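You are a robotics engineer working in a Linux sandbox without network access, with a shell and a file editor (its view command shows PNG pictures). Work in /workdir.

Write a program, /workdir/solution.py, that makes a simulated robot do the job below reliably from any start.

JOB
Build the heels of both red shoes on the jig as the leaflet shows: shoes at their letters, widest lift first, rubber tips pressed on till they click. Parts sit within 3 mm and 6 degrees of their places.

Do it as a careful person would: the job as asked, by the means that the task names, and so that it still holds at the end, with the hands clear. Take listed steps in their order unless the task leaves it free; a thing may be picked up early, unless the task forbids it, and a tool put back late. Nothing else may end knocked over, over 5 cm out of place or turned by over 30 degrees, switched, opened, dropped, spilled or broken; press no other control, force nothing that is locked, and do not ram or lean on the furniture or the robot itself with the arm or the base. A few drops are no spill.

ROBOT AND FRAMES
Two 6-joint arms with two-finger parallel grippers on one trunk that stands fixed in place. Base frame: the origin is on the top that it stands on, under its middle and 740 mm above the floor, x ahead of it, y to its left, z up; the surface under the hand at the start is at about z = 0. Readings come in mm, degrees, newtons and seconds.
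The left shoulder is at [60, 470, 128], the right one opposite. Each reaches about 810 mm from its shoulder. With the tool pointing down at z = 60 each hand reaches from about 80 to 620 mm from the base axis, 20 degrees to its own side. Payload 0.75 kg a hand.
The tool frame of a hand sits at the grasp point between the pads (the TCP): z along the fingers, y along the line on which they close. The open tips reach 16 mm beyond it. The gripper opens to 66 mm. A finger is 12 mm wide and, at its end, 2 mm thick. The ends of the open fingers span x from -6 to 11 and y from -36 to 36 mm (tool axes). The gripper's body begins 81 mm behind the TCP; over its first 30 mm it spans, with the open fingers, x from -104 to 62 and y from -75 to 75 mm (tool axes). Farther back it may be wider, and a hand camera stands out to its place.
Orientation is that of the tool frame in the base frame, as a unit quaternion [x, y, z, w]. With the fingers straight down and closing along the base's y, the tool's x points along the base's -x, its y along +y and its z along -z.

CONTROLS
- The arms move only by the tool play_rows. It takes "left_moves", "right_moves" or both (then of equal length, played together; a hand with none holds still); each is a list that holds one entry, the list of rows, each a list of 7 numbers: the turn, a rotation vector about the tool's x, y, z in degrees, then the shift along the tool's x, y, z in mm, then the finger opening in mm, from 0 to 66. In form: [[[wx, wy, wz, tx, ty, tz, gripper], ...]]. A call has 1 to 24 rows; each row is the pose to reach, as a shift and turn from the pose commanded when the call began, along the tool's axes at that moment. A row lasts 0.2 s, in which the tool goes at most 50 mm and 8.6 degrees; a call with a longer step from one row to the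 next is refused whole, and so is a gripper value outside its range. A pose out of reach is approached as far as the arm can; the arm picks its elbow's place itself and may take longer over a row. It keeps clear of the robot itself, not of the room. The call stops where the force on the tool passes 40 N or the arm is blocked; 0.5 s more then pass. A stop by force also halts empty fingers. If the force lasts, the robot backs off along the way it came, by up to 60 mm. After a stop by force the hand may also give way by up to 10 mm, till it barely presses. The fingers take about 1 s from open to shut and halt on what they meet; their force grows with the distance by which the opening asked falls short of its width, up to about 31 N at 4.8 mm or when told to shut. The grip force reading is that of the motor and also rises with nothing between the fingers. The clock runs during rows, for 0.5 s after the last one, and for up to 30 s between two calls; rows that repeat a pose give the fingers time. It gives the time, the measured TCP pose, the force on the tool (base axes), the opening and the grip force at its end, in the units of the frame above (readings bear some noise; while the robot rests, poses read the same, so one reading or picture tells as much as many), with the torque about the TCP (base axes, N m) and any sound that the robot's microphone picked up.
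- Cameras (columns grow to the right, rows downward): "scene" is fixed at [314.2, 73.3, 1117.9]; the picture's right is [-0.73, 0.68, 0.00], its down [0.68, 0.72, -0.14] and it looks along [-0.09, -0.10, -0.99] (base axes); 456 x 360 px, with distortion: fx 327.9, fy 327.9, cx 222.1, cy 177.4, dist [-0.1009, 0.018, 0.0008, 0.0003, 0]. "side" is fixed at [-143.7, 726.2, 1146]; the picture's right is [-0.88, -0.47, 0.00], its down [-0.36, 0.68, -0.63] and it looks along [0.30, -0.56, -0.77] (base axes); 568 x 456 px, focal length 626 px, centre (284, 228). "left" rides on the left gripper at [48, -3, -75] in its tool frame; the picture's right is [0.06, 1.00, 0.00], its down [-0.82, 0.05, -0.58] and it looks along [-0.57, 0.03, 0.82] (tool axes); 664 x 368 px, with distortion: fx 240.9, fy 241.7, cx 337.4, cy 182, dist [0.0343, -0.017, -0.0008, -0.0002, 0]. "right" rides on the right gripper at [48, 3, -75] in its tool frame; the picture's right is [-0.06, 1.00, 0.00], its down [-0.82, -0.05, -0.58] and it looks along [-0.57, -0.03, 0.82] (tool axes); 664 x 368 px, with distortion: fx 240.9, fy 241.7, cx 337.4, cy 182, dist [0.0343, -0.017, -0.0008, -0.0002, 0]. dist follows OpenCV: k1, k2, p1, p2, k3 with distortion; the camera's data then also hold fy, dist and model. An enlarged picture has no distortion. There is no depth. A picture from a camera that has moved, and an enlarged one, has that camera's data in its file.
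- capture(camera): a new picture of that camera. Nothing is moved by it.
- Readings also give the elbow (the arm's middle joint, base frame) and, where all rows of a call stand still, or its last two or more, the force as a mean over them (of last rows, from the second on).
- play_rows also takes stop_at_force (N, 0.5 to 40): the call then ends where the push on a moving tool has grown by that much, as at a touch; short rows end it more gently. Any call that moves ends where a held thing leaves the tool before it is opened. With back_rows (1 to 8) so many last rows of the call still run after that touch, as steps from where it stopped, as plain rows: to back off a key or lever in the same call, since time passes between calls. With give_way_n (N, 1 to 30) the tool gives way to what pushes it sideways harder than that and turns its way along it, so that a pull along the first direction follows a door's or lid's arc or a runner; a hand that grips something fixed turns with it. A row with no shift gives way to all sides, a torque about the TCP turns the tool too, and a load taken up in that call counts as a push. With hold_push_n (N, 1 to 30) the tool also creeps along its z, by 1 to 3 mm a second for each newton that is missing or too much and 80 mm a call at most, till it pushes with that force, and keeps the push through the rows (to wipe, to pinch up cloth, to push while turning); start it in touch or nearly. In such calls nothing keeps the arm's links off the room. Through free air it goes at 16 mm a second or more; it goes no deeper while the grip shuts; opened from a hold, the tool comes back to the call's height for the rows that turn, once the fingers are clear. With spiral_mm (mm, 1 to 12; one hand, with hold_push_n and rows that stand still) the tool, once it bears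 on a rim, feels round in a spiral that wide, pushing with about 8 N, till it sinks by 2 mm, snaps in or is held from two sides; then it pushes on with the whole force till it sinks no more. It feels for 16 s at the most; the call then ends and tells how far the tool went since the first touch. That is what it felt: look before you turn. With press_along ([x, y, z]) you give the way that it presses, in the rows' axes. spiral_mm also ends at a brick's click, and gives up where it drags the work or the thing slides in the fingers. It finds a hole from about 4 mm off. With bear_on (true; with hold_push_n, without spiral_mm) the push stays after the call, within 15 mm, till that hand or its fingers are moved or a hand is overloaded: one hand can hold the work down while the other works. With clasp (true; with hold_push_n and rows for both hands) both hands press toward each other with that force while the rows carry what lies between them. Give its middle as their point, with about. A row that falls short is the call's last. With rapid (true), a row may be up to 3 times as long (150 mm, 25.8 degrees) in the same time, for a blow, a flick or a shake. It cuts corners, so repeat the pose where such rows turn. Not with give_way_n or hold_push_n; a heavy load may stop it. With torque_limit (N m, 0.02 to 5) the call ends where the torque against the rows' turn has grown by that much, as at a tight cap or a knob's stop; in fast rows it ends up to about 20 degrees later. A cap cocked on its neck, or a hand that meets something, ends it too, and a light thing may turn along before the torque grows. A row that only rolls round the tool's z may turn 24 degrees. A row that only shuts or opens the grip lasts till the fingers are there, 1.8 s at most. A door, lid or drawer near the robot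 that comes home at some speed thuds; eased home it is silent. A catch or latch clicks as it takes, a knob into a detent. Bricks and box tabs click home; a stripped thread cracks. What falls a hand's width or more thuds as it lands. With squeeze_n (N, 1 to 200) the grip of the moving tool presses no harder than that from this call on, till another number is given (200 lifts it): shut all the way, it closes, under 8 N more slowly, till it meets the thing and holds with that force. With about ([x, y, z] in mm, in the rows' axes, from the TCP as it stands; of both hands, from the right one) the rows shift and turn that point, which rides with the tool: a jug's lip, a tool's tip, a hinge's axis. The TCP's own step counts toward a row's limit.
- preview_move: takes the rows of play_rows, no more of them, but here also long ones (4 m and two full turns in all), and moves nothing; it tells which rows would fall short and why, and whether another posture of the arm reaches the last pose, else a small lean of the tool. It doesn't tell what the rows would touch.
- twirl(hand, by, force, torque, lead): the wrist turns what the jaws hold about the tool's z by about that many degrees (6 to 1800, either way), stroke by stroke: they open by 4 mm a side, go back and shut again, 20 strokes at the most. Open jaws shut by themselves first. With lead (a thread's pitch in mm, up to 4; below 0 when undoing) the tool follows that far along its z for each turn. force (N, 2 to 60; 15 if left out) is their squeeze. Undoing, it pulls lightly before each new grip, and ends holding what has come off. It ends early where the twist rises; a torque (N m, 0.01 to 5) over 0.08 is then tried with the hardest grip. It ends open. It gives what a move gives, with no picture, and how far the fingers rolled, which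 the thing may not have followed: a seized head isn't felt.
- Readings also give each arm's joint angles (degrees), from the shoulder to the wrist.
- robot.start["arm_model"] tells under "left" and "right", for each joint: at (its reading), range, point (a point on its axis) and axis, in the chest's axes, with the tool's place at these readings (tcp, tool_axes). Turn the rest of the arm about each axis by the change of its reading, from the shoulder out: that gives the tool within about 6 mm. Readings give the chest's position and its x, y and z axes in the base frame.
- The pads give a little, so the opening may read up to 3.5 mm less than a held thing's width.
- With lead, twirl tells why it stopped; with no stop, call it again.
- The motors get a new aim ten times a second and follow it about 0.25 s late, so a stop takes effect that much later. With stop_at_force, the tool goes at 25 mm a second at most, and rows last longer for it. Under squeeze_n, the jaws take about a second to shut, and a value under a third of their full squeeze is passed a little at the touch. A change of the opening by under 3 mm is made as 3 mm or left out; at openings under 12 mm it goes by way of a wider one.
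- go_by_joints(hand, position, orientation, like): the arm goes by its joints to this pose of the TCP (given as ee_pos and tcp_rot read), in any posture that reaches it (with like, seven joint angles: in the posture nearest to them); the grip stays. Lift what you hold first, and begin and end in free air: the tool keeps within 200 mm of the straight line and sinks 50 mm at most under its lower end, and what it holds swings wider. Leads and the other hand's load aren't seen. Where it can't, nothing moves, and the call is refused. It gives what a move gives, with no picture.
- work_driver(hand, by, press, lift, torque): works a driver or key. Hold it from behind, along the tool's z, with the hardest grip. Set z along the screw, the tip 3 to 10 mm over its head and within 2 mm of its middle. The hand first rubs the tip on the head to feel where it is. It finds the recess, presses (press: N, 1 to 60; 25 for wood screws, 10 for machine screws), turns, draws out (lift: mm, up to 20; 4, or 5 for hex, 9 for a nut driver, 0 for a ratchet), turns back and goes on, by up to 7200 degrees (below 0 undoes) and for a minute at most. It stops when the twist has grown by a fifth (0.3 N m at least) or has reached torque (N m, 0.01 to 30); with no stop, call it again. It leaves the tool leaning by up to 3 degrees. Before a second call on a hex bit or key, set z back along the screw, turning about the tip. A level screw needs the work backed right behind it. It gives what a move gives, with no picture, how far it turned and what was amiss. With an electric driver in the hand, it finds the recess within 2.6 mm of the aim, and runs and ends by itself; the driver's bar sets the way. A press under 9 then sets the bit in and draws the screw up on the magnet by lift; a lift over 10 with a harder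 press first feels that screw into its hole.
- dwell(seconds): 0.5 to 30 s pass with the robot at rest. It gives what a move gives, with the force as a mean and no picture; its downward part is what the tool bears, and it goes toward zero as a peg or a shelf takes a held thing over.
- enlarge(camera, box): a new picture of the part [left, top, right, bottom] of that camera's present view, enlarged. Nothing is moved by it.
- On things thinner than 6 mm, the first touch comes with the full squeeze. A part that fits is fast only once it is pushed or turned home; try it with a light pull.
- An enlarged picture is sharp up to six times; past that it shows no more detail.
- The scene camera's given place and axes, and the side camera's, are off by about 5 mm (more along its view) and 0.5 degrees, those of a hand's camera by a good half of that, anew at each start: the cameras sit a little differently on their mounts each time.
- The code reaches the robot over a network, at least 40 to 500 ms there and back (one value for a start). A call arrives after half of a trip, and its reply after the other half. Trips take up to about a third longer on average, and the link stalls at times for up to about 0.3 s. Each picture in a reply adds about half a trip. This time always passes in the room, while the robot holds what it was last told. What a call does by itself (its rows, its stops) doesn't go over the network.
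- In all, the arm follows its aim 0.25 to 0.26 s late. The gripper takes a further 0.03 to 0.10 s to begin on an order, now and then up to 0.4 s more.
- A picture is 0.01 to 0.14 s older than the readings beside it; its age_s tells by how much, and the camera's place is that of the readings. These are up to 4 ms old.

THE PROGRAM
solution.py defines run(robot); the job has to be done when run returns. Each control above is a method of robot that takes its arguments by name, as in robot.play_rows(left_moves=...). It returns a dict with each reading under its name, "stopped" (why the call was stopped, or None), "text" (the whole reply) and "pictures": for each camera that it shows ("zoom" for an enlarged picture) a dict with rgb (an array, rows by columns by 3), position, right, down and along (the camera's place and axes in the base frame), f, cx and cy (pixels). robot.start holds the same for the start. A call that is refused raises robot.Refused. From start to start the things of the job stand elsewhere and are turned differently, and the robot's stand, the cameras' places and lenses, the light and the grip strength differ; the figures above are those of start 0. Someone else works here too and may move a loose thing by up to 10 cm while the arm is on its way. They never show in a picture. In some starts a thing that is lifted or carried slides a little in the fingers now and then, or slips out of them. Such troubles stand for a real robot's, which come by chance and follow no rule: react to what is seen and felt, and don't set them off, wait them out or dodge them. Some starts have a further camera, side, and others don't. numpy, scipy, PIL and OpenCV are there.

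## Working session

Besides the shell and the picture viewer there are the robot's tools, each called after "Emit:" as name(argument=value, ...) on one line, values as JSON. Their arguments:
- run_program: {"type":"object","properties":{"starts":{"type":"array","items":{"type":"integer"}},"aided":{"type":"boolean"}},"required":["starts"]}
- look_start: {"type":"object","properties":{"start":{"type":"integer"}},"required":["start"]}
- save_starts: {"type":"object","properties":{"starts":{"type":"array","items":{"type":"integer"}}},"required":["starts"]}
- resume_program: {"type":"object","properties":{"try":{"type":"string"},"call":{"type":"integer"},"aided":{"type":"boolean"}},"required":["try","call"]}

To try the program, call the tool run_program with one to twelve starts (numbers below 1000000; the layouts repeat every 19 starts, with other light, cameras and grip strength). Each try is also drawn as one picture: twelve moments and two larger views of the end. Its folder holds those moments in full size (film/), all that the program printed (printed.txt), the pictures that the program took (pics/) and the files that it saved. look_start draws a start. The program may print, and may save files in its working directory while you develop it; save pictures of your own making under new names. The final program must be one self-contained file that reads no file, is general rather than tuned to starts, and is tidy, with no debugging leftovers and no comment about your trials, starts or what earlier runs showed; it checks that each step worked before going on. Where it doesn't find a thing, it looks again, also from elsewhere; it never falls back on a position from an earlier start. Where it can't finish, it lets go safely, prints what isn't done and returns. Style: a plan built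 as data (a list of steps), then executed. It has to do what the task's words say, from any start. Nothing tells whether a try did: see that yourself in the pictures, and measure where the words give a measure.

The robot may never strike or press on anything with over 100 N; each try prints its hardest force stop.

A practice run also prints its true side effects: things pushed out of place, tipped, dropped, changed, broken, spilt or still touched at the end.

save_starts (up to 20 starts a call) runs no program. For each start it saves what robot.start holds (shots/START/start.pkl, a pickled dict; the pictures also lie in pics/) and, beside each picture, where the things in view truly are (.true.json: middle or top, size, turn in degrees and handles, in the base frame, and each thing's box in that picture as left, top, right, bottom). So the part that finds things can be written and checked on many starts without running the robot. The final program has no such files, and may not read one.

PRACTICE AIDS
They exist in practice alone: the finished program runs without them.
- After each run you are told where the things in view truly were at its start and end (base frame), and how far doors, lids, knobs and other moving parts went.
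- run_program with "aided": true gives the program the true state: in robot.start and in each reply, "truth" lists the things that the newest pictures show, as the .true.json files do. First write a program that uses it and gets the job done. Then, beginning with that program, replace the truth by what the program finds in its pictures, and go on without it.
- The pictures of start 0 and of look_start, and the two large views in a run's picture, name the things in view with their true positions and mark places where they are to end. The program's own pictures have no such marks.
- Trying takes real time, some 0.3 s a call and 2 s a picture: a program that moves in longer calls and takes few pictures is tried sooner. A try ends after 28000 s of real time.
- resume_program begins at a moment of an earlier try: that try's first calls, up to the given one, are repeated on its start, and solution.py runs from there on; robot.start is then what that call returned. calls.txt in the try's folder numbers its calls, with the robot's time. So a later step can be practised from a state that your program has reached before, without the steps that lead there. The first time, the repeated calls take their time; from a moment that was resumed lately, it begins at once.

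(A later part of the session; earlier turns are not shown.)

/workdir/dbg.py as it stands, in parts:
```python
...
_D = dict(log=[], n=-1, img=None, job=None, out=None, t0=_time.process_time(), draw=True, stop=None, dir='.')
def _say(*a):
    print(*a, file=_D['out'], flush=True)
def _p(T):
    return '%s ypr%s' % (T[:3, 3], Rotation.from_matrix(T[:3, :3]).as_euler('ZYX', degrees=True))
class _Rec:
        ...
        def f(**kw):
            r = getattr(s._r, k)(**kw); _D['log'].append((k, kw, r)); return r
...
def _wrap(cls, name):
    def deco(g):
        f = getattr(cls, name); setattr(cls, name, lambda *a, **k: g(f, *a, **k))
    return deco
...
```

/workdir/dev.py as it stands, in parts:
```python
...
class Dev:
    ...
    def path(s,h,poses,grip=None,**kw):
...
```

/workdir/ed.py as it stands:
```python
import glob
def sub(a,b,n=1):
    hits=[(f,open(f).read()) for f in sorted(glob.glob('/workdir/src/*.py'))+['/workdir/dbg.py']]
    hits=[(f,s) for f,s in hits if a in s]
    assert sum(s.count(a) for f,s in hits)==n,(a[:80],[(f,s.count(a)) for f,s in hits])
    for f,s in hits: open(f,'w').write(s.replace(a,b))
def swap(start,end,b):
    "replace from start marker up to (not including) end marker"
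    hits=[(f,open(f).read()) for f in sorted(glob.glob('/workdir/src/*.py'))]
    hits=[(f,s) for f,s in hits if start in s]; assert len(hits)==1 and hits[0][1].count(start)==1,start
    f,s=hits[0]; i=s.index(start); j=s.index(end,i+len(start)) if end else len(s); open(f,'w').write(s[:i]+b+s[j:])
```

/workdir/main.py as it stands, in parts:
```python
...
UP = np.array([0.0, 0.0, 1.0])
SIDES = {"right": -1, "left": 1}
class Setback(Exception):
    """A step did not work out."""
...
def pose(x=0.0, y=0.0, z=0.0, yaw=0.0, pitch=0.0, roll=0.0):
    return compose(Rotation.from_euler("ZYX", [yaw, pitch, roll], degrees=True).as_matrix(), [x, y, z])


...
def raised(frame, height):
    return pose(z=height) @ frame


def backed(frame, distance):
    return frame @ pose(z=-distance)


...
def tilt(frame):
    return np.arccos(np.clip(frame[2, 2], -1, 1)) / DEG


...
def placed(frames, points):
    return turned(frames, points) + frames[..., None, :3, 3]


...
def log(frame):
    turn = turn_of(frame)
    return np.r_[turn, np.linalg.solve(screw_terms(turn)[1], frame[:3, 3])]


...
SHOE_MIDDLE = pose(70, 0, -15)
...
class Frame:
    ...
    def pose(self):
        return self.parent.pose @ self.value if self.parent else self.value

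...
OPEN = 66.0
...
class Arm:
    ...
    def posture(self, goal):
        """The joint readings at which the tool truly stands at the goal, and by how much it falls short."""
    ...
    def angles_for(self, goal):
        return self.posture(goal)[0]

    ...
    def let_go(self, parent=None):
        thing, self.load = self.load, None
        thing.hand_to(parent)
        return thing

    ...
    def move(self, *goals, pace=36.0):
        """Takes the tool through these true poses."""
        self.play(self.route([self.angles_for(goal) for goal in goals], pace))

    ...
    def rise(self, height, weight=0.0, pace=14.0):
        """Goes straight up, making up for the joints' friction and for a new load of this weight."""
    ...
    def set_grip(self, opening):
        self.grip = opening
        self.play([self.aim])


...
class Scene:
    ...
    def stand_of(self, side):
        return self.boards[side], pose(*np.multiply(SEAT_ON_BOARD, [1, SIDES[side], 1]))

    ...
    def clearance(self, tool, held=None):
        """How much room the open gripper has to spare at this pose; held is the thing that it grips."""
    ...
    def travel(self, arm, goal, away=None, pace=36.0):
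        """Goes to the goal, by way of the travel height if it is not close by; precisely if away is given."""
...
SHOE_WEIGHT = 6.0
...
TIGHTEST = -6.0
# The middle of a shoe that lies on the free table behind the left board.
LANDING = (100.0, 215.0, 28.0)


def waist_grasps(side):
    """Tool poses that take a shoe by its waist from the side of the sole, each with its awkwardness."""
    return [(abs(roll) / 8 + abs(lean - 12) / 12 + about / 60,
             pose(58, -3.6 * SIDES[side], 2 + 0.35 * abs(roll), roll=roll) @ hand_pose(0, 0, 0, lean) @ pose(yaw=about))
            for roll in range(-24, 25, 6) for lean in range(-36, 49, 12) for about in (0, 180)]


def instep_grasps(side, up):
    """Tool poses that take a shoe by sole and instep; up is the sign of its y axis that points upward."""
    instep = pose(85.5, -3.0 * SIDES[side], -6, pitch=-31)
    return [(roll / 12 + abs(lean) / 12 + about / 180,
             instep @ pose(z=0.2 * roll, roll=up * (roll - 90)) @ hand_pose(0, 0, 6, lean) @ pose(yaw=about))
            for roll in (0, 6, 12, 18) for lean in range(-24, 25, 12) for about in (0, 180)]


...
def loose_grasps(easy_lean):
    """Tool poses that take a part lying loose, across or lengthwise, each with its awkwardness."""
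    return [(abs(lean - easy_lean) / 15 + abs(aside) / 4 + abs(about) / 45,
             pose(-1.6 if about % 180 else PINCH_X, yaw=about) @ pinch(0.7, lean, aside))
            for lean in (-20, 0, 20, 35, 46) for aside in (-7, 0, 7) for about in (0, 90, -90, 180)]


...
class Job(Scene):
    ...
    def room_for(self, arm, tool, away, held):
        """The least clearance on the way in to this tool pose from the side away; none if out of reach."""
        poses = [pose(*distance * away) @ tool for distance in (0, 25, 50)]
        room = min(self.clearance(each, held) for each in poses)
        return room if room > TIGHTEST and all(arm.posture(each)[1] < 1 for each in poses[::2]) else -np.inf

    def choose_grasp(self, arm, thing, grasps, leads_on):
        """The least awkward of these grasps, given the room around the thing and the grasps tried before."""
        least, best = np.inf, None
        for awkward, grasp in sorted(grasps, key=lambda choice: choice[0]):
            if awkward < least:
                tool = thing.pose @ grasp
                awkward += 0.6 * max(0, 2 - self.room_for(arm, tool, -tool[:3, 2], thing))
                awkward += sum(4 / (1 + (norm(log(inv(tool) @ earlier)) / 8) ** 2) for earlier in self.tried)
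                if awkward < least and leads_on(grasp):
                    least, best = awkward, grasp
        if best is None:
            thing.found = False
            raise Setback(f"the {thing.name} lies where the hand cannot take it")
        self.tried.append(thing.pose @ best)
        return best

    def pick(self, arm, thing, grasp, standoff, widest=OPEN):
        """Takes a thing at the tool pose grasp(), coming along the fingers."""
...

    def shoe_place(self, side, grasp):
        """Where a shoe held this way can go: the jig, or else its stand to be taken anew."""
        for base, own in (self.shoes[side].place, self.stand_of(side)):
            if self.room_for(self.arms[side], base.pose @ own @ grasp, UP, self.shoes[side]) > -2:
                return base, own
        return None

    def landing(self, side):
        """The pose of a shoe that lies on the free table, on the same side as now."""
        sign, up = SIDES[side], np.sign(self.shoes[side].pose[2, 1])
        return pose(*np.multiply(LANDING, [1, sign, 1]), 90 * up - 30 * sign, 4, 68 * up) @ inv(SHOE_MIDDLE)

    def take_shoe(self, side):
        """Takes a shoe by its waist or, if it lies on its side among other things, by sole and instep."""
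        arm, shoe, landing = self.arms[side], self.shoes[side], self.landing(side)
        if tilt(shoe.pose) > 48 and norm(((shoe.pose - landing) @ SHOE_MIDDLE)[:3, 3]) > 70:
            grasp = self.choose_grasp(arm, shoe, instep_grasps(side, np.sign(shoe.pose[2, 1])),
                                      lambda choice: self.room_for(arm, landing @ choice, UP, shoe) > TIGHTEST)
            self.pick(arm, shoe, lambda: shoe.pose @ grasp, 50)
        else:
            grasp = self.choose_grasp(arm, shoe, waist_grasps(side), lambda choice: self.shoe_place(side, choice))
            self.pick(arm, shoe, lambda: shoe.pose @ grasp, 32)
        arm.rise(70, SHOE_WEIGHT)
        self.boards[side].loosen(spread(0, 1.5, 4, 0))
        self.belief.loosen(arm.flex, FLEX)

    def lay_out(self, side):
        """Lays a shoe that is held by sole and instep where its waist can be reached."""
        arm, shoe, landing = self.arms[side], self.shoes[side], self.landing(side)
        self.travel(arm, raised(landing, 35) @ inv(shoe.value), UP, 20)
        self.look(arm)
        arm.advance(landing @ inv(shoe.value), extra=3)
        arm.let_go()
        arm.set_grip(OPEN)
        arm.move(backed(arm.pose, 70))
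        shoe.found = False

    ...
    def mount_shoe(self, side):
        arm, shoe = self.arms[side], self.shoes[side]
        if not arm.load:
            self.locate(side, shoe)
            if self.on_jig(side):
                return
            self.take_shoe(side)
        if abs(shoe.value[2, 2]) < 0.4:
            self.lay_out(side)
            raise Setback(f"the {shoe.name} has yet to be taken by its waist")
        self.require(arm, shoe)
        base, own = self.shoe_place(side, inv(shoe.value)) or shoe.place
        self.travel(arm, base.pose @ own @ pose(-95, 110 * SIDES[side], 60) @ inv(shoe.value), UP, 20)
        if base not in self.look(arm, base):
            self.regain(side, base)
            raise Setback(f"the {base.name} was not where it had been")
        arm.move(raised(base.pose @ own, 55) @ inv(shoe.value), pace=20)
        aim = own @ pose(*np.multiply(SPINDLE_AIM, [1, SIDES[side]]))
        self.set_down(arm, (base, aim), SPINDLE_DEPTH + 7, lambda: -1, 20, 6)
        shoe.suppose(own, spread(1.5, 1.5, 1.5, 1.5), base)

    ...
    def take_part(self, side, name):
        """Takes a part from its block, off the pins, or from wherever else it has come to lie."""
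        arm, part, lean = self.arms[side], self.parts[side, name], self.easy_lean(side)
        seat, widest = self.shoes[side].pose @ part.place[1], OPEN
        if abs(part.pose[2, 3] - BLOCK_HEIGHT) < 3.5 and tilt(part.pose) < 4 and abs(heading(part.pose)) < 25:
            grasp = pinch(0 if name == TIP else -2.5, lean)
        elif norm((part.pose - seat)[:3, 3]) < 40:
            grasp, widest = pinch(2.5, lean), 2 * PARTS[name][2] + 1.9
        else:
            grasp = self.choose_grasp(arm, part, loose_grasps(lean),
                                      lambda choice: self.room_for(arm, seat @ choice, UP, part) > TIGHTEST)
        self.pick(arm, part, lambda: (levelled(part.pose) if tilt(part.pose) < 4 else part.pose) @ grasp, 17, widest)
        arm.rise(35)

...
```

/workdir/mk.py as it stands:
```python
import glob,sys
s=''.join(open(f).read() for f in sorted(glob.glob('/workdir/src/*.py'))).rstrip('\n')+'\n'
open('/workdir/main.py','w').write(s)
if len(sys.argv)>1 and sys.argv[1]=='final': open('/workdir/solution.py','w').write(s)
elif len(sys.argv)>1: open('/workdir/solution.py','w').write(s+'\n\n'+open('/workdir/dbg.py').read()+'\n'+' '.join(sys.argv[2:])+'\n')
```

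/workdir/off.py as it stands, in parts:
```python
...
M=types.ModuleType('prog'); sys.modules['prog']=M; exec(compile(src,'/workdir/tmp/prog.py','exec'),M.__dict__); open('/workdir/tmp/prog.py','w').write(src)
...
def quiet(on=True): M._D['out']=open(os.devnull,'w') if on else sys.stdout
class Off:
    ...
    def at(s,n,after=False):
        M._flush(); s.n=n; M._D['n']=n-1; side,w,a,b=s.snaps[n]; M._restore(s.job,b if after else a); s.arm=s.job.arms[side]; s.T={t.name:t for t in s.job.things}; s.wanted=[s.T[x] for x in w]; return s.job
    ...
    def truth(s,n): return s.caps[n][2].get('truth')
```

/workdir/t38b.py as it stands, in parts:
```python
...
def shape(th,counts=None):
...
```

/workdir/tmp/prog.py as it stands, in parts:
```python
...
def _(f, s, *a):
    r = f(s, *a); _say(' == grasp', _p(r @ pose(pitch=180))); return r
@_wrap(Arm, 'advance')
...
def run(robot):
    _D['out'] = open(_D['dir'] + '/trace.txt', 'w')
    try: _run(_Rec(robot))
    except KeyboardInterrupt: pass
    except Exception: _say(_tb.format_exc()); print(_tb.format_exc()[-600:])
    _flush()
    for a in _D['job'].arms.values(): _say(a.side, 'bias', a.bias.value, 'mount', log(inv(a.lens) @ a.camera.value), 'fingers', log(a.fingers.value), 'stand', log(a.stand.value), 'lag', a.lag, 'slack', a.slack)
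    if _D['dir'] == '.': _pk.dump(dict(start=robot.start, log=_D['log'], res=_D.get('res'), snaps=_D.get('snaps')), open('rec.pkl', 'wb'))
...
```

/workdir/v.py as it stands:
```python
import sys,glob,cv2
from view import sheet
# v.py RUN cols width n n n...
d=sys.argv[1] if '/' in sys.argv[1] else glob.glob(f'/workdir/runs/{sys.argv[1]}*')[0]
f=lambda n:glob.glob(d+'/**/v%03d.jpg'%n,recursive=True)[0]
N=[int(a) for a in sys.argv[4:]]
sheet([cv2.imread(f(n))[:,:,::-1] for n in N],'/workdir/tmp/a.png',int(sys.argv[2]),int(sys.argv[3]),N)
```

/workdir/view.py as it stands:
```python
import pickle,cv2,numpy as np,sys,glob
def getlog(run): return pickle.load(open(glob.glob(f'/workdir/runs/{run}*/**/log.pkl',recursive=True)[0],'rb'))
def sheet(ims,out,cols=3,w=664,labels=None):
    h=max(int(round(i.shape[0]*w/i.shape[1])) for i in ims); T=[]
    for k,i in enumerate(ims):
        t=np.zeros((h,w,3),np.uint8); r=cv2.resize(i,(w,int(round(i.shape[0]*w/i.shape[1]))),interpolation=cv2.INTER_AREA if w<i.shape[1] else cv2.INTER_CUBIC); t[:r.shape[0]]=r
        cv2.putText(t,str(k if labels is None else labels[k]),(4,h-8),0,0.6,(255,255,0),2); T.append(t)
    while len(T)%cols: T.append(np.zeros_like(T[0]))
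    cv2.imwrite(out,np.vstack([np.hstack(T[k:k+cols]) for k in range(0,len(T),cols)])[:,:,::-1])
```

```bash
cd /workdir && python - <<'EOF'
from ed import *
swap('    def landing(self, side):','        arm.rise(70, SHOE_WEIGHT)','''    def landing(self, side, up):
        """Where a shoe that is held by sole and instep goes, so that its waist can be reached.

        With its inner side up it is laid on the free table; with the other, it is stood beside its peg.
        """
        sign = SIDES[side]
        if up != sign:
            return pose(*np.multiply(LANDING, [1, sign, 1]), -120 * sign, 4, -68 * sign) @ inv(SHOE_MIDDLE)
        board, stand = self.stand_of(side)
        return board.pose @ stand @ pose(*TOE, yaw=-12 * sign, pitch=-3) @ inv(pose(*TOE))

    def take_shoe(self, side):
        """Takes a shoe by its waist or, if it lies on its side among other things, by sole and instep."""
        arm, shoe = self.arms[side], self.shoes[side]
        up = np.sign(shoe.pose[2, 1])
        landing = self.landing(side, up)
        if tilt(shoe.pose) > 48 and (up == SIDES[side] or norm(((shoe.pose - landing) @ SHOE_MIDDLE)[:3, 3]) > 70):
            grasp = self.choose_grasp(arm, shoe, instep_grasps(side, up),
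                                      lambda choice: self.room_for(arm, landing @ choice, UP, shoe) > TIGHTEST)
            self.pick(arm, shoe, lambda: shoe.pose @ grasp, 50)
        else:
            grasp = self.choose_grasp(arm, shoe, waist_grasps(side), lambda choice: self.shoe_place(side, choice))
            self.pick(arm, shoe, lambda: shoe.pose @ grasp, 32)
''')
sub('''        """Lays a shoe that is held by sole and instep where its waist can be reached."""
        arm, shoe, landing = self.arms[side], self.shoes[side], self.landing(side)
''','''        arm, shoe = self.arms[side], self.shoes[side]
        landing = self.landing(side, -np.sign(shoe.value[2, 1]))
''')
sub('if abs(shoe.value[2, 2]) < 0.4:','if abs(shoe.value[1, 1]) < 0.6:')
sub('''LANDING = (100.0, 215.0, 28.0)
''','''LANDING = (100.0, 215.0, 28.0)
# The point of a shoe that rests on the post of its stand.
TOE = (168.0, 0.0, 6.0)
''')
open('dbg.py','a').write('''
def _lay_test(sides, way):
    "lets these shoes topple once; way 1 = outer side up"
    rnd = np.random.default_rng(); left = list(sides)
    @_wrap(Job, 'take_shoe')
    def _(f, s, side):
        f(s, side)
        if side not in left: return
        left.remove(side); arm, shoe, sign = s.arms[side], s.shoes[side], SIDES[side]
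        for k in range(3000):
            w = way or rnd.choice([1, -1])
            G = pose(rnd.uniform(120, 380), s.jig.pose[1, 3] + sign * rnd.uniform(40, 260), 78, rnd.uniform(-180, 180), 8, 38 * sign * w) @ inv(SHOE_MIDDLE); T = G @ inv(shoe.value)
            P = placed(G, np.r_[shoe.shape.points[::4], [(0, 0, -80), (30, 0, -80), (80, 0, -50)]]); gap = P[:, 2].min() - 8
            for t in s.things:
                if t.found and t is not shoe:
                    own = placed(inv(t.pose), P); gap = min(gap, np.min([(own @ pl[:, :3].T + pl[:, 3]).max(axis=1) for pl in t.shape.solids]))
            if gap > 3 and norm(P[:, :2], axis=1).min() > 110 and s.room_for(arm, T, UP, shoe) > 0 and abs(arm.angles_for(T)[5]) < 150: break
        s.travel(arm, raised(T, 60), None, 20); arm.move(T, pace=15); arm.let_go(); arm.set_grip(OPEN); arm.move(backed(arm.pose, 60), pace=20)
        _say('DROP', shoe.name, 'from', _p(G), k, 'call', len(_D['log'])); shoe.found = False; s.tried.clear(); raise Setback('test')
''')
EOF
python mk.py dev "_lay_test(SIDES, 1); _D['stop']='put the brown'" && cat > t50.py <<'EOF'
from off import *
quiet()
for run in ('023_start59','023_start61','023_start74','023_start73'):
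    O=Off(run); j=O.at(9,True)
    for side in M.SIDES:
        up=M.SIDES[side]; L=j.landing(side,up); arm=j.arms[side]; shoe=j.shoes[side]; shoe.value=M.pose(0,0,900)
        out=[]
        for aw,g in M.instep_grasps(side,up):
            r=j.room_for(arm,L@g,M.UP,shoe)
            if r>-6: out.append((round(aw,1),round(float(r)),arm.angles_for(L@g).round().astype(int).tolist()))
        print(run,side,len(out),sorted(out)[:3])
EOF
python t50.py
```

```text
023_start59 right 20 [(0.5, -3, [24, 32, 113, 98, 80, -91]), (1.0, -3, [23, 37, 101, 84, 87, -83]), (1.0, -2, [25, 28, 116, 98, 73, -90])]
023_start59 left 15 [(1.0, -4, [1, 20, 134, 78, 81, -98]), (1.5, -2, [1, 15, 136, 78, 75, -96]), (1.5, -2, [3, 24, 123, 66, 87, -92])]
023_start61 right 18 [(0.5, -5, [8, 26, 128, 84, 87, -95]), (1.0, -3, [9, 30, 118, 73, 92, -89]), (1.0, 0, [8, 21, 131, 85, 81, -93])]
023_start61 left 15 [(1.0, -5, [18, 23, 125, 93, 79, -91]), (1.5, -3, [18, 28, 114, 79, 86, -83]), (1.5, -3, [19, 19, 128, 93, 72, -89])]
023_start74 right 18 [(0.5, -4, [4, 25, 128, 88, 88, -96]), (1.0, -3, [6, 29, 117, 77, 93, -90]), (1.0, -1, [4, 20, 131, 88, 82, -94])]
023_start74 left 16 [(1.0, -3, [15, 21, 130, 99, 75, -95]), (1.5, -1, [15, 26, 119, 85, 81, -87]), (1.5, 1, [17, 17, 132, 100, 68, -93])]
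023_start73 right 16 [(0.5, -5, [15, 27, 124, 96, 83, -91]), (1.0, -3, [15, 31, 113, 83, 89, -84]), (1.5, -1, [17, 18, 130, 98, 70, -88])]
023_start73 left 13 [(1.0, -5, [7, 21, 132, 86, 80, -97]), (1.5, -3, [8, 16, 135, 87, 73, -95]), (2.0, -1, [8, 20, 124, 73, 80, -87])]
```

```bash
cd /workdir && python - <<'EOF'
from ed import *
swap('    def choose_grasp(self','        if best is None:','''    def choose_grasp(self, arm, thing, grasps, places):
        """The least awkward of these grasps, given those tried before and the room here and at one of the places."""
        def crowding(tool, away):
            return 0.6 * max(0, 2 - self.room_for(arm, tool, away, thing))

        least, best = np.inf, None
        for awkward, grasp in sorted(grasps, key=lambda choice: choice[0]):
            tool = thing.pose @ grasp
            awkward += sum(4 / (1 + (norm(log(inv(tool) @ earlier)) / 8) ** 2) for earlier in self.tried)
            if awkward < least:
                awkward += crowding(tool, -tool[:3, 2])
            if awkward < least:
                awkward += min(crowding(place @ grasp, UP) for place in places)
            if awkward < least:
                least, best = awkward, grasp
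''')
sub('''instep_grasps(side, up),
                                      lambda choice: self.room_for(arm, landing @ choice, UP, shoe) > TIGHTEST)''','''instep_grasps(side, up), [landing])''')
sub('''            grasp = self.choose_grasp(arm, shoe, waist_grasps(side), lambda choice: self.shoe_place(side, choice))
''','''            seats = [base.pose @ own for base, own in (shoe.place, self.stand_of(side))]
            grasp = self.choose_grasp(arm, shoe, waist_grasps(side), seats)
''')
sub('''loose_grasps(lean),
                                      lambda choice: self.room_for(arm, seat @ choice, UP, part) > TIGHTEST)''','''loose_grasps(lean), [seat])''')
swap('    def shoe_place(self','    def landing(','''    def shoe_place(self, side):
        """Where the shoe can go as it is held: the jig, or else its stand to be taken anew."""
        arm, shoe = self.arms[side], self.shoes[side]
        rooms = [self.room_for(arm, base.pose @ own @ inv(shoe.value), UP, shoe)
                 for base, own in (shoe.place, self.stand_of(side))]
        return self.stand_of(side) if rooms[0] < min(-2, rooms[1]) else shoe.place

''')
sub('base, own = self.shoe_place(side, inv(shoe.value)) or shoe.place','base, own = self.shoe_place(side)')
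EOF
python mk.py dev "_lay_test(SIDES, 1); _D['stop']='put the brown'" && cat > t51.py <<'EOF'
from off import *
import time
quiet()
for d in sorted(glob.glob('/workdir/runs/02[236]_*')):
    O=Off(os.path.basename(d)) if not d.endswith('start1') else None
    if not O: continue
    L=open(O.dir+'/trace.txt').read().split('\n'); out=[]
    for l in L:
        if l.startswith('PIC'): n=int(l.split()[1])
        if l.startswith('STEP'): step=l
        if '== grasp' in l and 'set the' in step:
            side=step.split()[3]; j=O.at(n,True); j.tried=[]; got=[]
            j.pick=lambda arm,thing,grasp,*a:(got.append(M.inv(thing.pose)@grasp()),1/0)
            t=time.time()
            try: j.take_shoe(side)
            except (ZeroDivisionError,M.Setback): pass
            new=M._p(got[0]@M.pose(pitch=180)) if got else 'none'; old=l.split('grasp ')[1]
            f=lambda s:[round(float(x)) for x in s.replace('ypr','').replace('[',' ').replace(']',' ').split()] if s!='none' else s
            out.append('.' if f(new)==f(old) else f'{side} {f(old)} -> {f(new)} {time.time()-t:.1f}s')
    print(os.path.basename(d),*out)
EOF
python t51.py
```

```text
022_start57 . .
022_start60 . .
022_start63 . .
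022_start64 . .
022_start66 . .
022_start67 . .
022_start69 . .
022_start70 . .
022_start71 . .
022_start72 . .
023_start58 . .
023_start59 right [84, 9, -3, 0, -31, -78] -> [58, 4, 2, 0, -12, 0] 0.3s . . . .
023_start61 . .
023_start62 right [58, 4, 2, 180, 36, 0] -> [58, 4, 2, 0, -12, 0] 0.3s right [58, 4, 2, 0, -12, 0] -> [58, 4, 2, 0, -48, 0] 1.8s .
023_start65 . .
023_start68 . .
023_start73 . .
023_start74 right [86, 9, -6, 0, -31, -90] -> [58, 4, 2, 0, -12, 0] 0.3s right [58, 4, 8, 4, -11, -18] -> [58, 4, 4, 1, -12, -6] 0.4s .
023_start75 . .
023_start78 right [86, 9, -6, 0, -31, -90] -> [58, 4, 2, 0, -12, 0] 0.2s
023_start81 . .
023_start86 . .
026_start0 . . . .
026_start10 . right [58, 4, 2, 0, -24, 0] -> [58, 4, 2, 0, -12, 0] 0.3s . .
026_start13 . .
026_start6 . . . left [58, -4, 2, 0, -24, 0] -> [58, -4, 2, 0, -12, 0] 0.2s
026_start8 . . . . .
```

Emit:
run_program(starts=[0,1,3,7], aided=true)

```text
start 0: the program ran to its end; ended at 466 s after 194 calls; force stops 0; side effects: none; picture: runs/027_start0/film.png
truly, at the start (base frame, mm): heeling jig middle [330.0, -25.0, 59.0], turned -90.0 degrees; left red shoe middle [342.0, 175.0, 73.0], turned 0.0 degrees; brown heel lift middle [339.0, 275.0, 20.0], turned 1.0 degrees; cream heel lift middle [254.0, 274.0, 20.0], turned 1.0 degrees; orange heel lift middle [424.0, 275.0, 20.0], turned 1.0 degrees; grey heel lift middle [339.0, 357.0, 20.0], turned 1.0 degrees; right red shoe middle [346.0, -217.0, 73.0], turned 1.0 degrees; brown heel lift middle [432.0, -397.0, 20.0], turned 1.0 degrees; cream heel lift middle [347.0, -398.0, 20.0], turned 1.0 degrees; orange heel lift middle [261.0, -317.0, 20.0], turned 1.0 degrees; grey heel lift middle [346.0, -316.0, 20.0],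 turned 1.0 degrees; rubber heel tip middle [424.0, 357.0, 20.0], turned 1.0 degrees; rubber heel tip middle [262.0, -399.0, 20.0], turned 1.0 degrees; right heel parts board middle [347.0, -304.0, 51.0], turned -89.0 degrees; left heel parts board middle [341.0, 263.0, 51.0], turned -89.0 degrees; leaflet middle [611.0, 11.0, 133.0], turned -85.0 degrees
truly, at the end (base frame, mm): heeling jig middle [330.0, -25.0, 59.0], turned -90.0 degrees; left red shoe middle [330.0, 28.0, 89.0], turned 0.0 degrees; brown heel lift middle [339.0, 275.0, 20.0], turned 0.0 degrees; cream heel lift middle [254.0, 275.0, 20.0], turned 0.0 degrees; orange heel lift middle [424.0, 276.0, 20.0], turned 0.0 degrees; grey heel lift middle [339.0, 357.0, 20.0], turned 0.0 degrees; right red shoe middle [330.0, -77.0, 89.0], turned 0.0 degrees; brown heel lift middle [432.0, -398.0, 20.0], turned 1.0 degrees; cream heel lift middle [347.0, -400.0, 20.0], turned 1.0 degrees; orange heel lift middle [261.0, -319.0, 20.0], turned 1.0 degrees; grey heel lift middle [346.0, -318.0, 20.0], turned 1.0 degrees; rubber heel tip middle [424.0, 358.0, 20.0], turned 0.0 degrees; rubber heel tip middle [262.0, -401.0, 20.0], turned 1.0 degrees; right heel parts board middle [347.0, -306.0, 51.0], turned -89.0 degrees; left heel parts board middle [341.0, 263.0, 51.0], turned -90.0 degrees; duster middle [264.0, 505.0, 19.0], its own corners [[333.0, 550.0, 1.0], [312.0, 476.0, 18.0], [174.0, 454.0, 1.0], [177.0, 536.0, 11.0]], 24% lying open

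start 1: the program ran to its end; ended at 856 s after 268 calls; force stops 0; side effects: none; picture: runs/027_start1/film.png
truly, at the start (base frame, mm): heeling jig middle [330.0, 75.0, 59.0], turned -90.0 degrees; left red shoe middle [343.0, 246.0, 73.0], turned -2.0 degrees; brown heel lift middle [345.0, 345.0, 20.0], turned -2.0 degrees; cream heel lift middle [260.0, 349.0, 20.0], turned -2.0 degrees; orange heel lift middle [430.0, 342.0, 20.0], turned -2.0 degrees; grey heel lift middle [349.0, 427.0, 20.0], turned -2.0 degrees; right red shoe middle [327.0, -114.0, 73.0], turned 7.0 degrees; brown heel lift middle [432.0, -283.0, 20.0], turned 7.0 degrees; cream heel lift middle [348.0, -294.0, 20.0], turned 7.0 degrees; orange heel lift middle [253.0, -223.0, 20.0], turned 7.0 degrees; grey heel lift middle [338.0, -212.0, 20.0], turned 7.0 degrees; rubber heel tip middle [434.0, 424.0, 20.0], turned -2.0 degrees; rubber heel tip middle [264.0, -304.0, 20.0], turned 7.0 degrees; right heel parts board middle [338.0, -200.0, 51.0], turned -83.0 degrees; left heel parts board middle [347.0, 333.0, 51.0], turned -92.0 degrees; leaflet middle [614.0, -9.0, 133.0], turned -94.0 degrees
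truly, at the end (base frame, mm): heeling jig middle [330.0, 75.0, 59.0], turned -90.0 degrees; left red shoe middle [343.0, 246.0, 73.0], turned -2.0 degrees; brown heel lift middle [345.0, 345.0, 20.0], turned -2.0 degrees; cream heel lift middle [260.0, 349.0, 20.0], turned -2.0 degrees; orange heel lift middle [430.0, 342.0, 20.0], turned -2.0 degrees; grey heel lift middle [349.0, 427.0, 20.0], turned -2.0 degrees; right red shoe middle [198.0, -216.0, 37.0], turned -13.0 degrees; brown heel lift middle [432.0, -283.0, 20.0], turned 7.0 degrees; cream heel lift middle [348.0, -294.0, 20.0], turned 7.0 degrees; orange heel lift middle [255.0, -240.0, 26.0], turned 8.0 degrees; grey heel lift middle [338.0, -212.0, 20.0], turned 7.0 degrees; rubber heel tip middle [434.0, 424.0, 20.0], turned -2.0 degrees; rubber heel tip middle [263.0, -325.0, 18.0], turned 4.0 degrees; left heel parts board middle [347.0, 333.0, 51.0], turned -92.0 degrees; right heel parts board middle [338.0, -201.0, 51.0], turned -83.0 degrees; duster middle [264.0, 605.0, 19.0], its own corners [[333.0, 650.0, 1.0], [312.0, 576.0, 18.0], [174.0, 554.0, 1.0], [177.0, 636.0, 11.0]], 24% lying open
Stopped: the right shoe was not found
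Not done: set the right shoe on the jig; set the left shoe on the jig; put the brown lift on the right shoe; put the brown lift on the left shoe; put the cream lift on the right shoe; put the cream lift on the left shoe; put the orange lift on the right shoe; put the orange lift on the left shoe; put the grey lift on the right shoe; put the grey lift on the left shoe; put the rubber tip on the right shoe; press the right tip home; put the rubber tip on the left shoe; press the left tip home; make sure of the left shoe; make sure of the right shoe

start 3: the program ran to its end; ended at 261 s after 86 calls; force stops 0; side effects: none; picture: runs/027_start3/film.png
truly, at the start (base frame, mm): heeling jig middle [330.0, 25.0, 59.0], turned -90.0 degrees; left red shoe middle [339.0, 207.0, 73.0], turned 1.0 degrees; brown heel lift middle [336.0, 307.0, 20.0], turned 1.0 degrees; cream heel lift middle [251.0, 306.0, 20.0], turned 1.0 degrees; orange heel lift middle [421.0, 307.0, 20.0], turned 1.0 degrees; grey heel lift middle [335.0, 389.0, 20.0], turned 1.0 degrees; right red shoe middle [340.0, -158.0, 73.0], turned 0.0 degrees; brown heel lift middle [423.0, -339.0, 20.0], turned 0.0 degrees; cream heel lift middle [338.0, -339.0, 20.0], turned 0.0 degrees; orange heel lift middle [253.0, -257.0, 20.0], turned 0.0 degrees; grey heel lift middle [339.0, -257.0, 20.0], turned 0.0 degrees; rubber heel tip middle [421.0, 389.0, 20.0], turned 1.0 degrees; rubber heel tip middle [254.0, -339.0, 20.0], turned 0.0 degrees; right heel parts board middle [340.0, -245.0, 51.0], turned -90.0 degrees; left heel parts board middle [338.0, 295.0, 51.0], turned -89.0 degrees; leaflet middle [632.0, -7.0, 133.0], turned -90.0 degrees
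truly, at the end (base frame, mm): heeling jig middle [330.0, 25.0, 59.0], turned -90.0 degrees; left red shoe middle [339.0, 207.0, 73.0], turned 1.0 degrees; brown heel lift middle [336.0, 307.0, 20.0], turned 1.0 degrees; cream heel lift middle [251.0, 306.0, 20.0], turned 1.0 degrees; orange heel lift middle [421.0, 307.0, 20.0], turned 1.0 degrees; grey heel lift middle [335.0, 389.0, 20.0], turned 1.0 degrees; right red shoe middle [313.0, -203.0, 35.0], turned 52.0 degrees; brown heel lift middle [423.0, -339.0, 20.0], turned 0.0 degrees; cream heel lift middle [338.0, -339.0, 20.0], turned 0.0 degrees; orange heel lift middle [265.0, -264.0, 23.0], turned 0.0 degrees; grey heel lift middle [350.0, -259.0, 20.0], turned -5.0 degrees; rubber heel tip middle [421.0, 389.0, 20.0], turned 1.0 degrees; rubber heel tip middle [254.0, -339.0, 20.0], turned 0.0 degrees; left heel parts board middle [338.0, 295.0, 51.0], turned -89.0 degrees; right heel parts board middle [340.0, -245.0, 51.0], turned -90.0 degrees; duster middle [264.0, 555.0, 19.0], its own corners [[333.0, 600.0, 1.0], [312.0, 526.0, 18.0], [174.0, 504.0, 1.0], [177.0, 586.0, 11.0]], 24% lying open
Stopped: the right shoe lies where the hand cannot take it
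Not done: set the right shoe on the jig; set the left shoe on the jig; put the brown lift on the right shoe; put the brown lift on the left shoe; put the cream lift on the right shoe; put the cream lift on the left shoe; put the orange lift on the right shoe; put the orange lift on the left shoe; put the grey lift on the right shoe; put the grey lift on the left shoe; put the rubber tip on the right shoe; press the right tip home; put the rubber tip on the left shoe; press the left tip home; make sure of the left shoe; make sure of the right shoe

start 7: the program ran to its end; ended at 322 s after 131 calls; force stops 0; side effects: none; picture: runs/027_start7/film.png
truly, at the start (base frame, mm): heeling jig middle [330.0, 75.0, 59.0], turned -90.0 degrees; left red shoe middle [347.0, 247.0, 73.0], turned 1.0 degrees; brown heel lift middle [344.0, 347.0, 20.0], turned 1.0 degrees; cream heel lift middle [259.0, 346.0, 20.0], turned 1.0 degrees; orange heel lift middle [429.0, 348.0, 20.0], turned 1.0 degrees; grey heel lift middle [344.0, 429.0, 20.0], turned 1.0 degrees; right red shoe middle [340.0, -109.0, 73.0], turned 1.0 degrees; brown heel lift middle [425.0, -290.0, 20.0], turned 1.0 degrees; cream heel lift middle [340.0, -291.0, 20.0], turned 1.0 degrees; orange heel lift middle [255.0, -210.0, 20.0], turned 1.0 degrees; grey heel lift middle [340.0, -209.0, 20.0], turned 1.0 degrees; rubber heel tip middle [429.0, 430.0, 20.0], turned 1.0 degrees; rubber heel tip middle [256.0, -292.0, 20.0], turned 1.0 degrees; right heel parts board middle [341.0, -197.0, 51.0], turned -89.0 degrees; leaflet middle [594.0, 86.0, 133.0], turned -90.0 degrees; left heel parts board middle [346.0, 335.0, 51.0], turned -89.0 degrees
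truly, at the end (base frame, mm): heeling jig middle [330.0, 75.0, 59.0], turned -90.0 degrees; left red shoe middle [330.0, 128.0, 89.0], turned 0.0 degrees; brown heel lift middle [344.0, 347.0, 20.0], turned 1.0 degrees; cream heel lift middle [259.0, 346.0, 20.0], turned 1.0 degrees; orange heel lift middle [429.0, 348.0, 20.0], turned 1.0 degrees; grey heel lift middle [344.0, 429.0, 20.0], turned 1.0 degrees; right red shoe middle [330.0, 23.0, 89.0], turned 0.0 degrees; brown heel lift middle [425.0, -290.0, 20.0], turned 1.0 degrees; cream heel lift middle [340.0, -291.0, 20.0], turned 1.0 degrees; orange heel lift middle [266.0, -188.0, 18.0], turned 6.0 degrees; grey heel lift middle [340.0, -209.0, 20.0], turned 1.0 degrees; rubber heel tip middle [429.0, 430.0, 20.0], turned 1.0 degrees; rubber heel tip middle [256.0, -292.0, 20.0], turned 1.0 degrees; left heel parts board middle [346.0, 335.0, 51.0], turned -89.0 degrees; right heel parts board middle [341.0, -197.0, 51.0], turned -89.0 degrees; duster middle [264.0, 605.0, 19.0], its own corners [[333.0, 650.0, 1.0], [312.0, 576.0, 18.0], [174.0, 554.0, 1.0], [177.0, 636.0, 11.0]], 24% lying open
```

```bash
cd /workdir && cat > sh.sh <<'EOF'
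#!/bin/bash
# sh.sh RUNDIR : shoe story
grep -E 'PIC|DROP|== grasp|== advance|SETBACK|\+ (right|left) shoe|== hunt' /workdir/runs/$1/trace.txt | sed 's/  */ /g; s/\[ /[/g; s/ sd .*//; s/ call .*//' | awk '/^PIC/{p=$2;next} /\+ .* shoe/{l=p" "$0;next} /hunt/{if(l)print l" HUNT "$3; else printf "(%s no) ",p; l="";next} {if(l)print l; l=""; print}' | uniq | cut -c1-120 | sed -n '/DROP/,$p' | head -${2:-40}
EOF
chmod +x sh.sh; for s in 0 7 1 3; do echo "=== $s"; ./sh.sh 027_start$s 34; done
```

```text
=== 0
DROP right shoe from [287.4 -222.4 99.4] ypr[110.7 8. -38. ] 2
SETBACK test
12  + right shoe n133 sup0.96 sur10 col0.69 in room [261.5 -235.6 75.2] ypr[115.2 19.4 -54.6] HUNT True
13  + right shoe n114 sup0.96 sur1 col0.54 in room [261.2 -235.6 74.2] ypr[115.1 19.8 -54.3]
 == grasp [82.7 -2.7 -1.3] ypr[-0. -31. 72.]
15  + right shoe n55 sup0.95 sur1 col0.35 in room [261.3 -235.3 73.1] ypr[115. 20.1 -53.8]
 == advance -1.6 miss [1.8 -2. -1.5]
17  + right shoe n22 sup0.91 sur7 col0.08 in hand [-73.9 42.1 19. ] ypr[-27.6 11.6 -77.6]
 == advance 4.2 miss [2.5 1.4 4.2]
SETBACK the right shoe has yet to be taken by its waist
18  + right shoe n147 sup0.99 sur2 col0.59 in room [266.9 -245.4 87.4] ypr[2.5 -5.3 -5.8] HUNT True
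19  + right shoe n146 sup0.91 sur0 col0.57 in room [266.9 -244.4 87.6] ypr[2.3 -5.3 -6.1]
 == grasp [58. 3.6 2. ] ypr[0. -12. 0.]
21  + right shoe n115 sup0.98 sur2 col0.42 in room [268. -244.1 86.8] ypr[2.8 -5.2 -5.8]
 == advance 0.0 miss [0.6 -0.8 0.3]
29  + right shoe n77 sup0.95 sur0 col0.40 in hand [-58.5 -2.9 15.2] ypr[-0.8 15.2 -0.1]
 == advance 0.5 miss [1.2 -0.3 0.5]
30  + right shoe n77 sup0.87 sur4 col0.39 in hand [-58.2 -2.9 16. ] ypr[-0.8 16. -0.1]
 == advance 1.0 miss [-0.5 0.8 1. ]
32  + right shoe n146 sup0.97 sur0 col0.63 in jig [-83.4 -51.9 112.1] ypr[-0.2 -0.1 -0.4]
 == grasp [58. -3.6 2. ] ypr[0. -12. 0.]
34  + left shoe n108 sup0.94 sur4 col0.45 in room [259.4 166.4 96.2] ypr[-0.5 -0.2 0. ]
 == advance 0.4 miss [-0.4 -0.4 0.3]
35  + left shoe n100 sup0.96 sur3 col0.44 in room [259.4 166.4 96.2] ypr[-0.5 -0.2 -0.1]
DROP left shoe from [378.1 89. 99.4] ypr[-149.2 8. 38. ] 0
SETBACK test
36  + left shoe n123 sup0.86 sur1 col0.91 in room [359.8 140.9 40.8] ypr[-148.6 1.5 76.6] HUNT True
37  + left shoe n169 sup0.96 sur1 col0.91 in room [359.2 141.2 41.9] ypr[-148.8 0.6 76.9]
 == grasp [83.6 2.9 -2.9] ypr[-13.3 -27.8 -71.4]
39  + left shoe n54 sup0.98 sur2 col0.34 in room [359. 141.6 38.7] ypr[-148.9 1.5 76.8]
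 == advance -0.3 miss [-0.5 1.1 -0.3]
40  + left shoe n16 sup1.00 sur0 col0.13 in room [359. 141.6 39. ] ypr[-148.9 1.6 76.8]
SETBACK the left shoe is not in the fingers
41  + left shoe n170 sup0.95 sur1 col0.95 in room [356.4 142.5 44.3] ypr[-146.6 2.4 75.6] HUNT True
=== 7
DROP right shoe from [265.4 -188.9 99.4] ypr[142.7 8. -38. ] 2
SETBACK test
11  + right shoe n173 sup0.93 sur6 col0.81 in room [242.4 -208.6 65.6] ypr[141.3 13.5 -63.6] HUNT True
12  + right shoe n160 sup0.91 sur2 col0.71 in room [245.7 -208.3 64.8] ypr[141.3 14.1 -63.8]
 == grasp [82.7 -2.7 -1.3] ypr[-0. -31. 72.]
14  + right shoe n62 sup0.94 sur1 col0.39 in room [246.9 -208.3 65.2] ypr[141.3 15. -63.3]
 == advance 0.7 miss [0.5 0.5 0.6]
16  + right shoe n36 sup0.69 sur2 col0.06 in hand [-70.2 44.4 5.2] ypr[-30.8 6.9 -76.8]
 == advance 0.3 miss [-2.5 -0.2 0.3]
SETBACK the right shoe has yet to be taken by its waist
17  + right shoe n146 sup0.98 sur10 col0.49 in room [258.2 -134.1 87.4] ypr[5.6 -4.2 -11.6] HUNT True
18  + right shoe n146 sup0.91 sur0 col0.59 in room [258.5 -133.8 87.6] ypr[5.3 -4.2 -11.9]
 == grasp [58. 3.6 2. ] ypr[0. -12. 0.]
20  + right shoe n117 sup0.98 sur2 col0.45 in room [258.4 -134. 87.5] ypr[5.8 -4.1 -11.3]
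 == advance 0.1 miss [-0.5 0.7 -0.2]
26  + right shoe n84 sup0.95 sur0 col0.45 in hand [-56.9 -3.5 11.3] ypr[0.1 12.1 0.5]
 == advance 0.4 miss [2.2 -0.6 0.4]
27  + right shoe n80 sup0.95 sur0 col0.45 WIDE5 in hand [-56. -3.6 14. ] ypr[0.1 15. 1. ]
 == advance 2.3 miss [-1.6 0.3 2.3]
29  + right shoe n140 sup0.97 sur0 col0.64 in jig [-83.7 -52.2 112.7] ypr[0.1 0. -0.2]
 == grasp [58. -3.6 2. ] ypr[0. -12. 0.]
31  + left shoe n110 sup0.98 sur6 col0.44 in room [264.6 244.5 95.9] ypr[0.8 -0.3 -0. ]
 == advance -0.7 miss [-0.5 0.4 -0.8]
32  + left shoe n102 sup0.99 sur4 col0.43 in room [264.6 244.5 96.1] ypr[0.8 -0.2 -0.1]
SETBACK the left arm was out of reach
37  + left shoe n96 sup1.00 sur0 col0.42 in hand [-55.7 2.3 12.2] ypr[0.2 13.2 -0.6]
 == advance 0.0 miss [0.3 0.1 0. ]
38  + left shoe n96 sup0.99 sur0 col0.42 in hand [-55.7 2.3 12.2] ypr[0.2 13.2 -0.6]
 == advance -0.0 miss [1. 0.2 -0. ]
=== 1
DROP right shoe from [174.7 -90.4 99.4] ypr[-45.1 8. -38. ] 3
SETBACK test
(11 no) 12  + right shoe n77 sup0.69 sur5 col0.20 in room [419. -94.3 96.8] ypr[-3.6 19.5 -4.6] HUNT True
(14 no) (15 no) (16 no) (17 no) (18 no) (19 no) (20 no) (21 no) (22 no) (23 no) SETBACK the right shoe was not found
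(24 no) (25 no) (26 no) (27 no) (28 no) (29 no) (30 no) (31 no) (32 no) (33 no) (34 no) (35 no) SETBACK the right shoe w
(36 no) (37 no) (38 no) (39 no) (40 no) (41 no) (42 no) (43 no) (44 no) (45 no) (46 no) (47 no) SETBACK the right shoe w
(48 no) (49 no) (50 no) (51 no) (52 no) (53 no) (54 no) (55 no) (56 no) (57 no) (58 no) (59 no) SETBACK the right shoe w
(60 no) (61 no) (62 no) (63 no) (64 no) (65 no) (66 no) (67 no) (68 no) (69 no) (70 no) (71 no) SETBACK the right shoe w
(72 no) (73 no) (74 no) (75 no) (76 no) (77 no) (78 no) (79 no) (80 no) (81 no) (82 no) (83 no) SETBACK the right shoe w
(84 no) (85 no) (86 no) (87 no) (88 no) (89 no) (90 no) (91 no) (92 no) (93 no) (94 no) (95 no) SETBACK the right shoe w
(96 no) (97 no) (98 no) (99 no) (100 no) (101 no) (102 no) (103 no) (104 no) (105 no) (106 no) (107 no) SETBACK the righ
(108 no) (109 no) (110 no) (111 no) (112 no) (113 no) (114 no) (115 no) (116 no) (117 no) (118 no) (119 no) SETBACK the 
=== 3
DROP right shoe from [239.9 -247.2 99.4] ypr[47.2 8. -38. ] 4
SETBACK test
11  + right shoe n122 sup0.99 sur8 col0.61 in room [251.7 -250.7 71. ] ypr[52. 16.1 -57.3] HUNT True
12  + right shoe n154 sup0.99 sur1 col0.81 in room [252.7 -250.6 70.2] ypr[52.3 15.9 -56.4]
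SETBACK the right shoe lies where the hand cannot take it
13  + right shoe n103 sup1.00 sur8 col0.62 in room [251.9 -250.5 71.1] ypr[52. 16.1 -57.4] HUNT True
14  + right shoe n154 sup0.99 sur1 col0.81 in room [253. -250.6 70.3] ypr[52.3 16. -56.4]
SETBACK the right shoe lies where the hand cannot take it
15  + right shoe n103 sup1.00 sur8 col0.61 in room [252.1 -250.5 71.4] ypr[52. 16.1 -57.4] HUNT True
16  + right shoe n154 sup0.99 sur1 col0.81 in room [253.3 -250.6 70.3] ypr[52.3 16. -56.4]
SETBACK the right shoe lies where the hand cannot take it
17  + right shoe n103 sup0.98 sur8 col0.62 in room [252.3 -250.4 71.5] ypr[52. 16.2 -57.4] HUNT True
18  + right shoe n155 sup0.98 sur1 col0.82 in room [253.5 -250.5 70.6] ypr[52.2 16.1 -56.4]
SETBACK the right shoe lies where the hand cannot take it
19  + right shoe n105 sup1.00 sur8 col0.62 in room [252.7 -250.5 71.2] ypr[52.1 16.1 -57.2] HUNT True
20  + right shoe n154 sup0.99 sur1 col0.82 in room [253.8 -250.5 70.4] ypr[52.4 16. -56.4]
SETBACK the right shoe lies where the hand cannot take it
21  + right shoe n107 sup0.99 sur8 col0.61 in room [252.8 -250.4 71.4] ypr[52. 16.1 -57.3] HUNT True
22  + right shoe n155 sup0.99 sur1 col0.81 in room [254. -250.4 70.6] ypr[52.3 16.1 -56.4]
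SETBACK the right shoe lies where the hand cannot take it
23  + right shoe n106 sup0.99 sur8 col0.62 in room [252.9 -250.2 71.7] ypr[52. 16.2 -57.4] HUNT True
24  + right shoe n155 sup0.99 sur1 col0.82 in room [254.3 -250.4 70.7] ypr[52.4 16.1 -56.4]
SETBACK the right shoe lies where the hand cannot take it
25  + right shoe n103 sup1.00 sur8 col0.63 in room [253.4 -250.3 71. ] ypr[52.2 16. -57.2] HUNT True
26  + right shoe n155 sup0.98 sur1 col0.82 in room [254.5 -250.3 70.7] ypr[52.4 16.1 -56.5]
SETBACK the right shoe lies where the hand cannot take it
27  + right shoe n103 sup1.00 sur8 col0.60 in room [253.6 -250.3 71.4] ypr[52.1 16.1 -57.4] HUNT True
28  + right shoe n154 sup0.99 sur1 col0.82 in room [254.7 -250.4 70.5] ypr[52.3 16.1 -56.4]
SETBACK the right shoe lies where the hand cannot take it
```

```bash
cd /workdir && python v.py /workdir/runs/027_start1 2 700 11 12 18 19 && cp tmp/a.png tmp/b.png; cat > t52.py <<'EOF'
from off import *
quiet()
O=Off('027_start3'); j=O.at(12,True); side='right'; arm=j.arms[side]; shoe=j.shoes[side]; up=-1; L=j.landing(side,up)
for aw,g in M.instep_grasps(side,up)[::1]:
    T=shoe.pose@g
    print(round(aw,1),[round(min(j.clearance(M.backed(T,d),shoe) for d in (0,25,50))),round(arm.posture(T)[1]),int(arm.angles_for(T)[5])],[round(j.clearance(L@g,shoe)),round(arm.posture(L@g)[1])],end=' | ')
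print()
print([t for t in Off('027_start1').truth(18) if 'right red' in t['name']])
EOF
python t52.py
```

```text
2.0 [-27, 0, -44] [-8, 0] | 3.0 [-27, 0, 135] [-7, 0] | 1.0 [-26, 0, -46] [-3, 0] | 2.0 [-26, 0, 133] [-11, 0] | 0.0 [-13, 0, -51] [-12, 0] | 1.0 [-10, 0, 128] [-26, 0] | 1.0 [0, 0, -58] [-22, 0] | 2.0 [2, 0, 121] [-30, 0] | 2.0 [-3, 0, -67] [-37, 0] | 3.0 [-3, 0, 112] [-37, 0] | 2.5 [-26, 0, -40] [-4, 0] | 3.5 [-26, 0, 139] [-3, 0] | 1.5 [-24, 0, -43] [2, 0] | 2.5 [-24, 0, 136] [-8, 0] | 0.5 [-11, 0, -49] [-8, 0] | 1.5 [-10, 0, 130] [-28, 0] | 1.5 [1, 0, -56] [-22, 0] | 2.5 [2, 0, 123] [-32, 0] | 2.5 [-1, 0, -67] [-25, 0] | 3.5 [-4, 0, 112] [-30, 0] | 3.0 [-20, 0, -37] [1, 0] | 4.0 [-20, 0, 142] [2, 0] | 2.0 [-17, 0, -40] [5, 0] | 3.0 [-17, 0, 139] [-7, 0] | 1.0 [-10, 0, -46] [-7, 0] | 2.0 [-10, 0, 133] [-28, 0] | 2.0 [2, 0, -55] [-21, 0] | 3.0 [4, 0, 124] [-32, 0] | 3.0 [0, 0, -67] [-24, 0] | 4.0 [-3, 0, 112] [-30, 0] | 3.5 [-11, 0, -33] [4, 0] | 4.5 [-11, 0, 146] [4, 0] | 2.5 [-8, 0, -36] [10, 0] | 3.5 [-8, 0, 143] [-6, 0] | 1.5 [-7, 0, -42] [-5, 0] | 2.5 [-7, 0, 136] [-28, 0] | 2.5 [5, 0, -52] [-21, 0] | 3.5 [5, 0, 127] [-31, 0] | 3.5 [3, 0, -66] [-24, 0] | 4.5 [1, 0, 113] [-30, 0] | 
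[{'name': 'right red shoe', 'centre': [198.0, -216.0, 37.0], 'size': [226.0, 80.0, 114.0], 'yaw': -13.0, 'tilt': 84, 'foot_top_z': [-25.0, 100.0]}]
```

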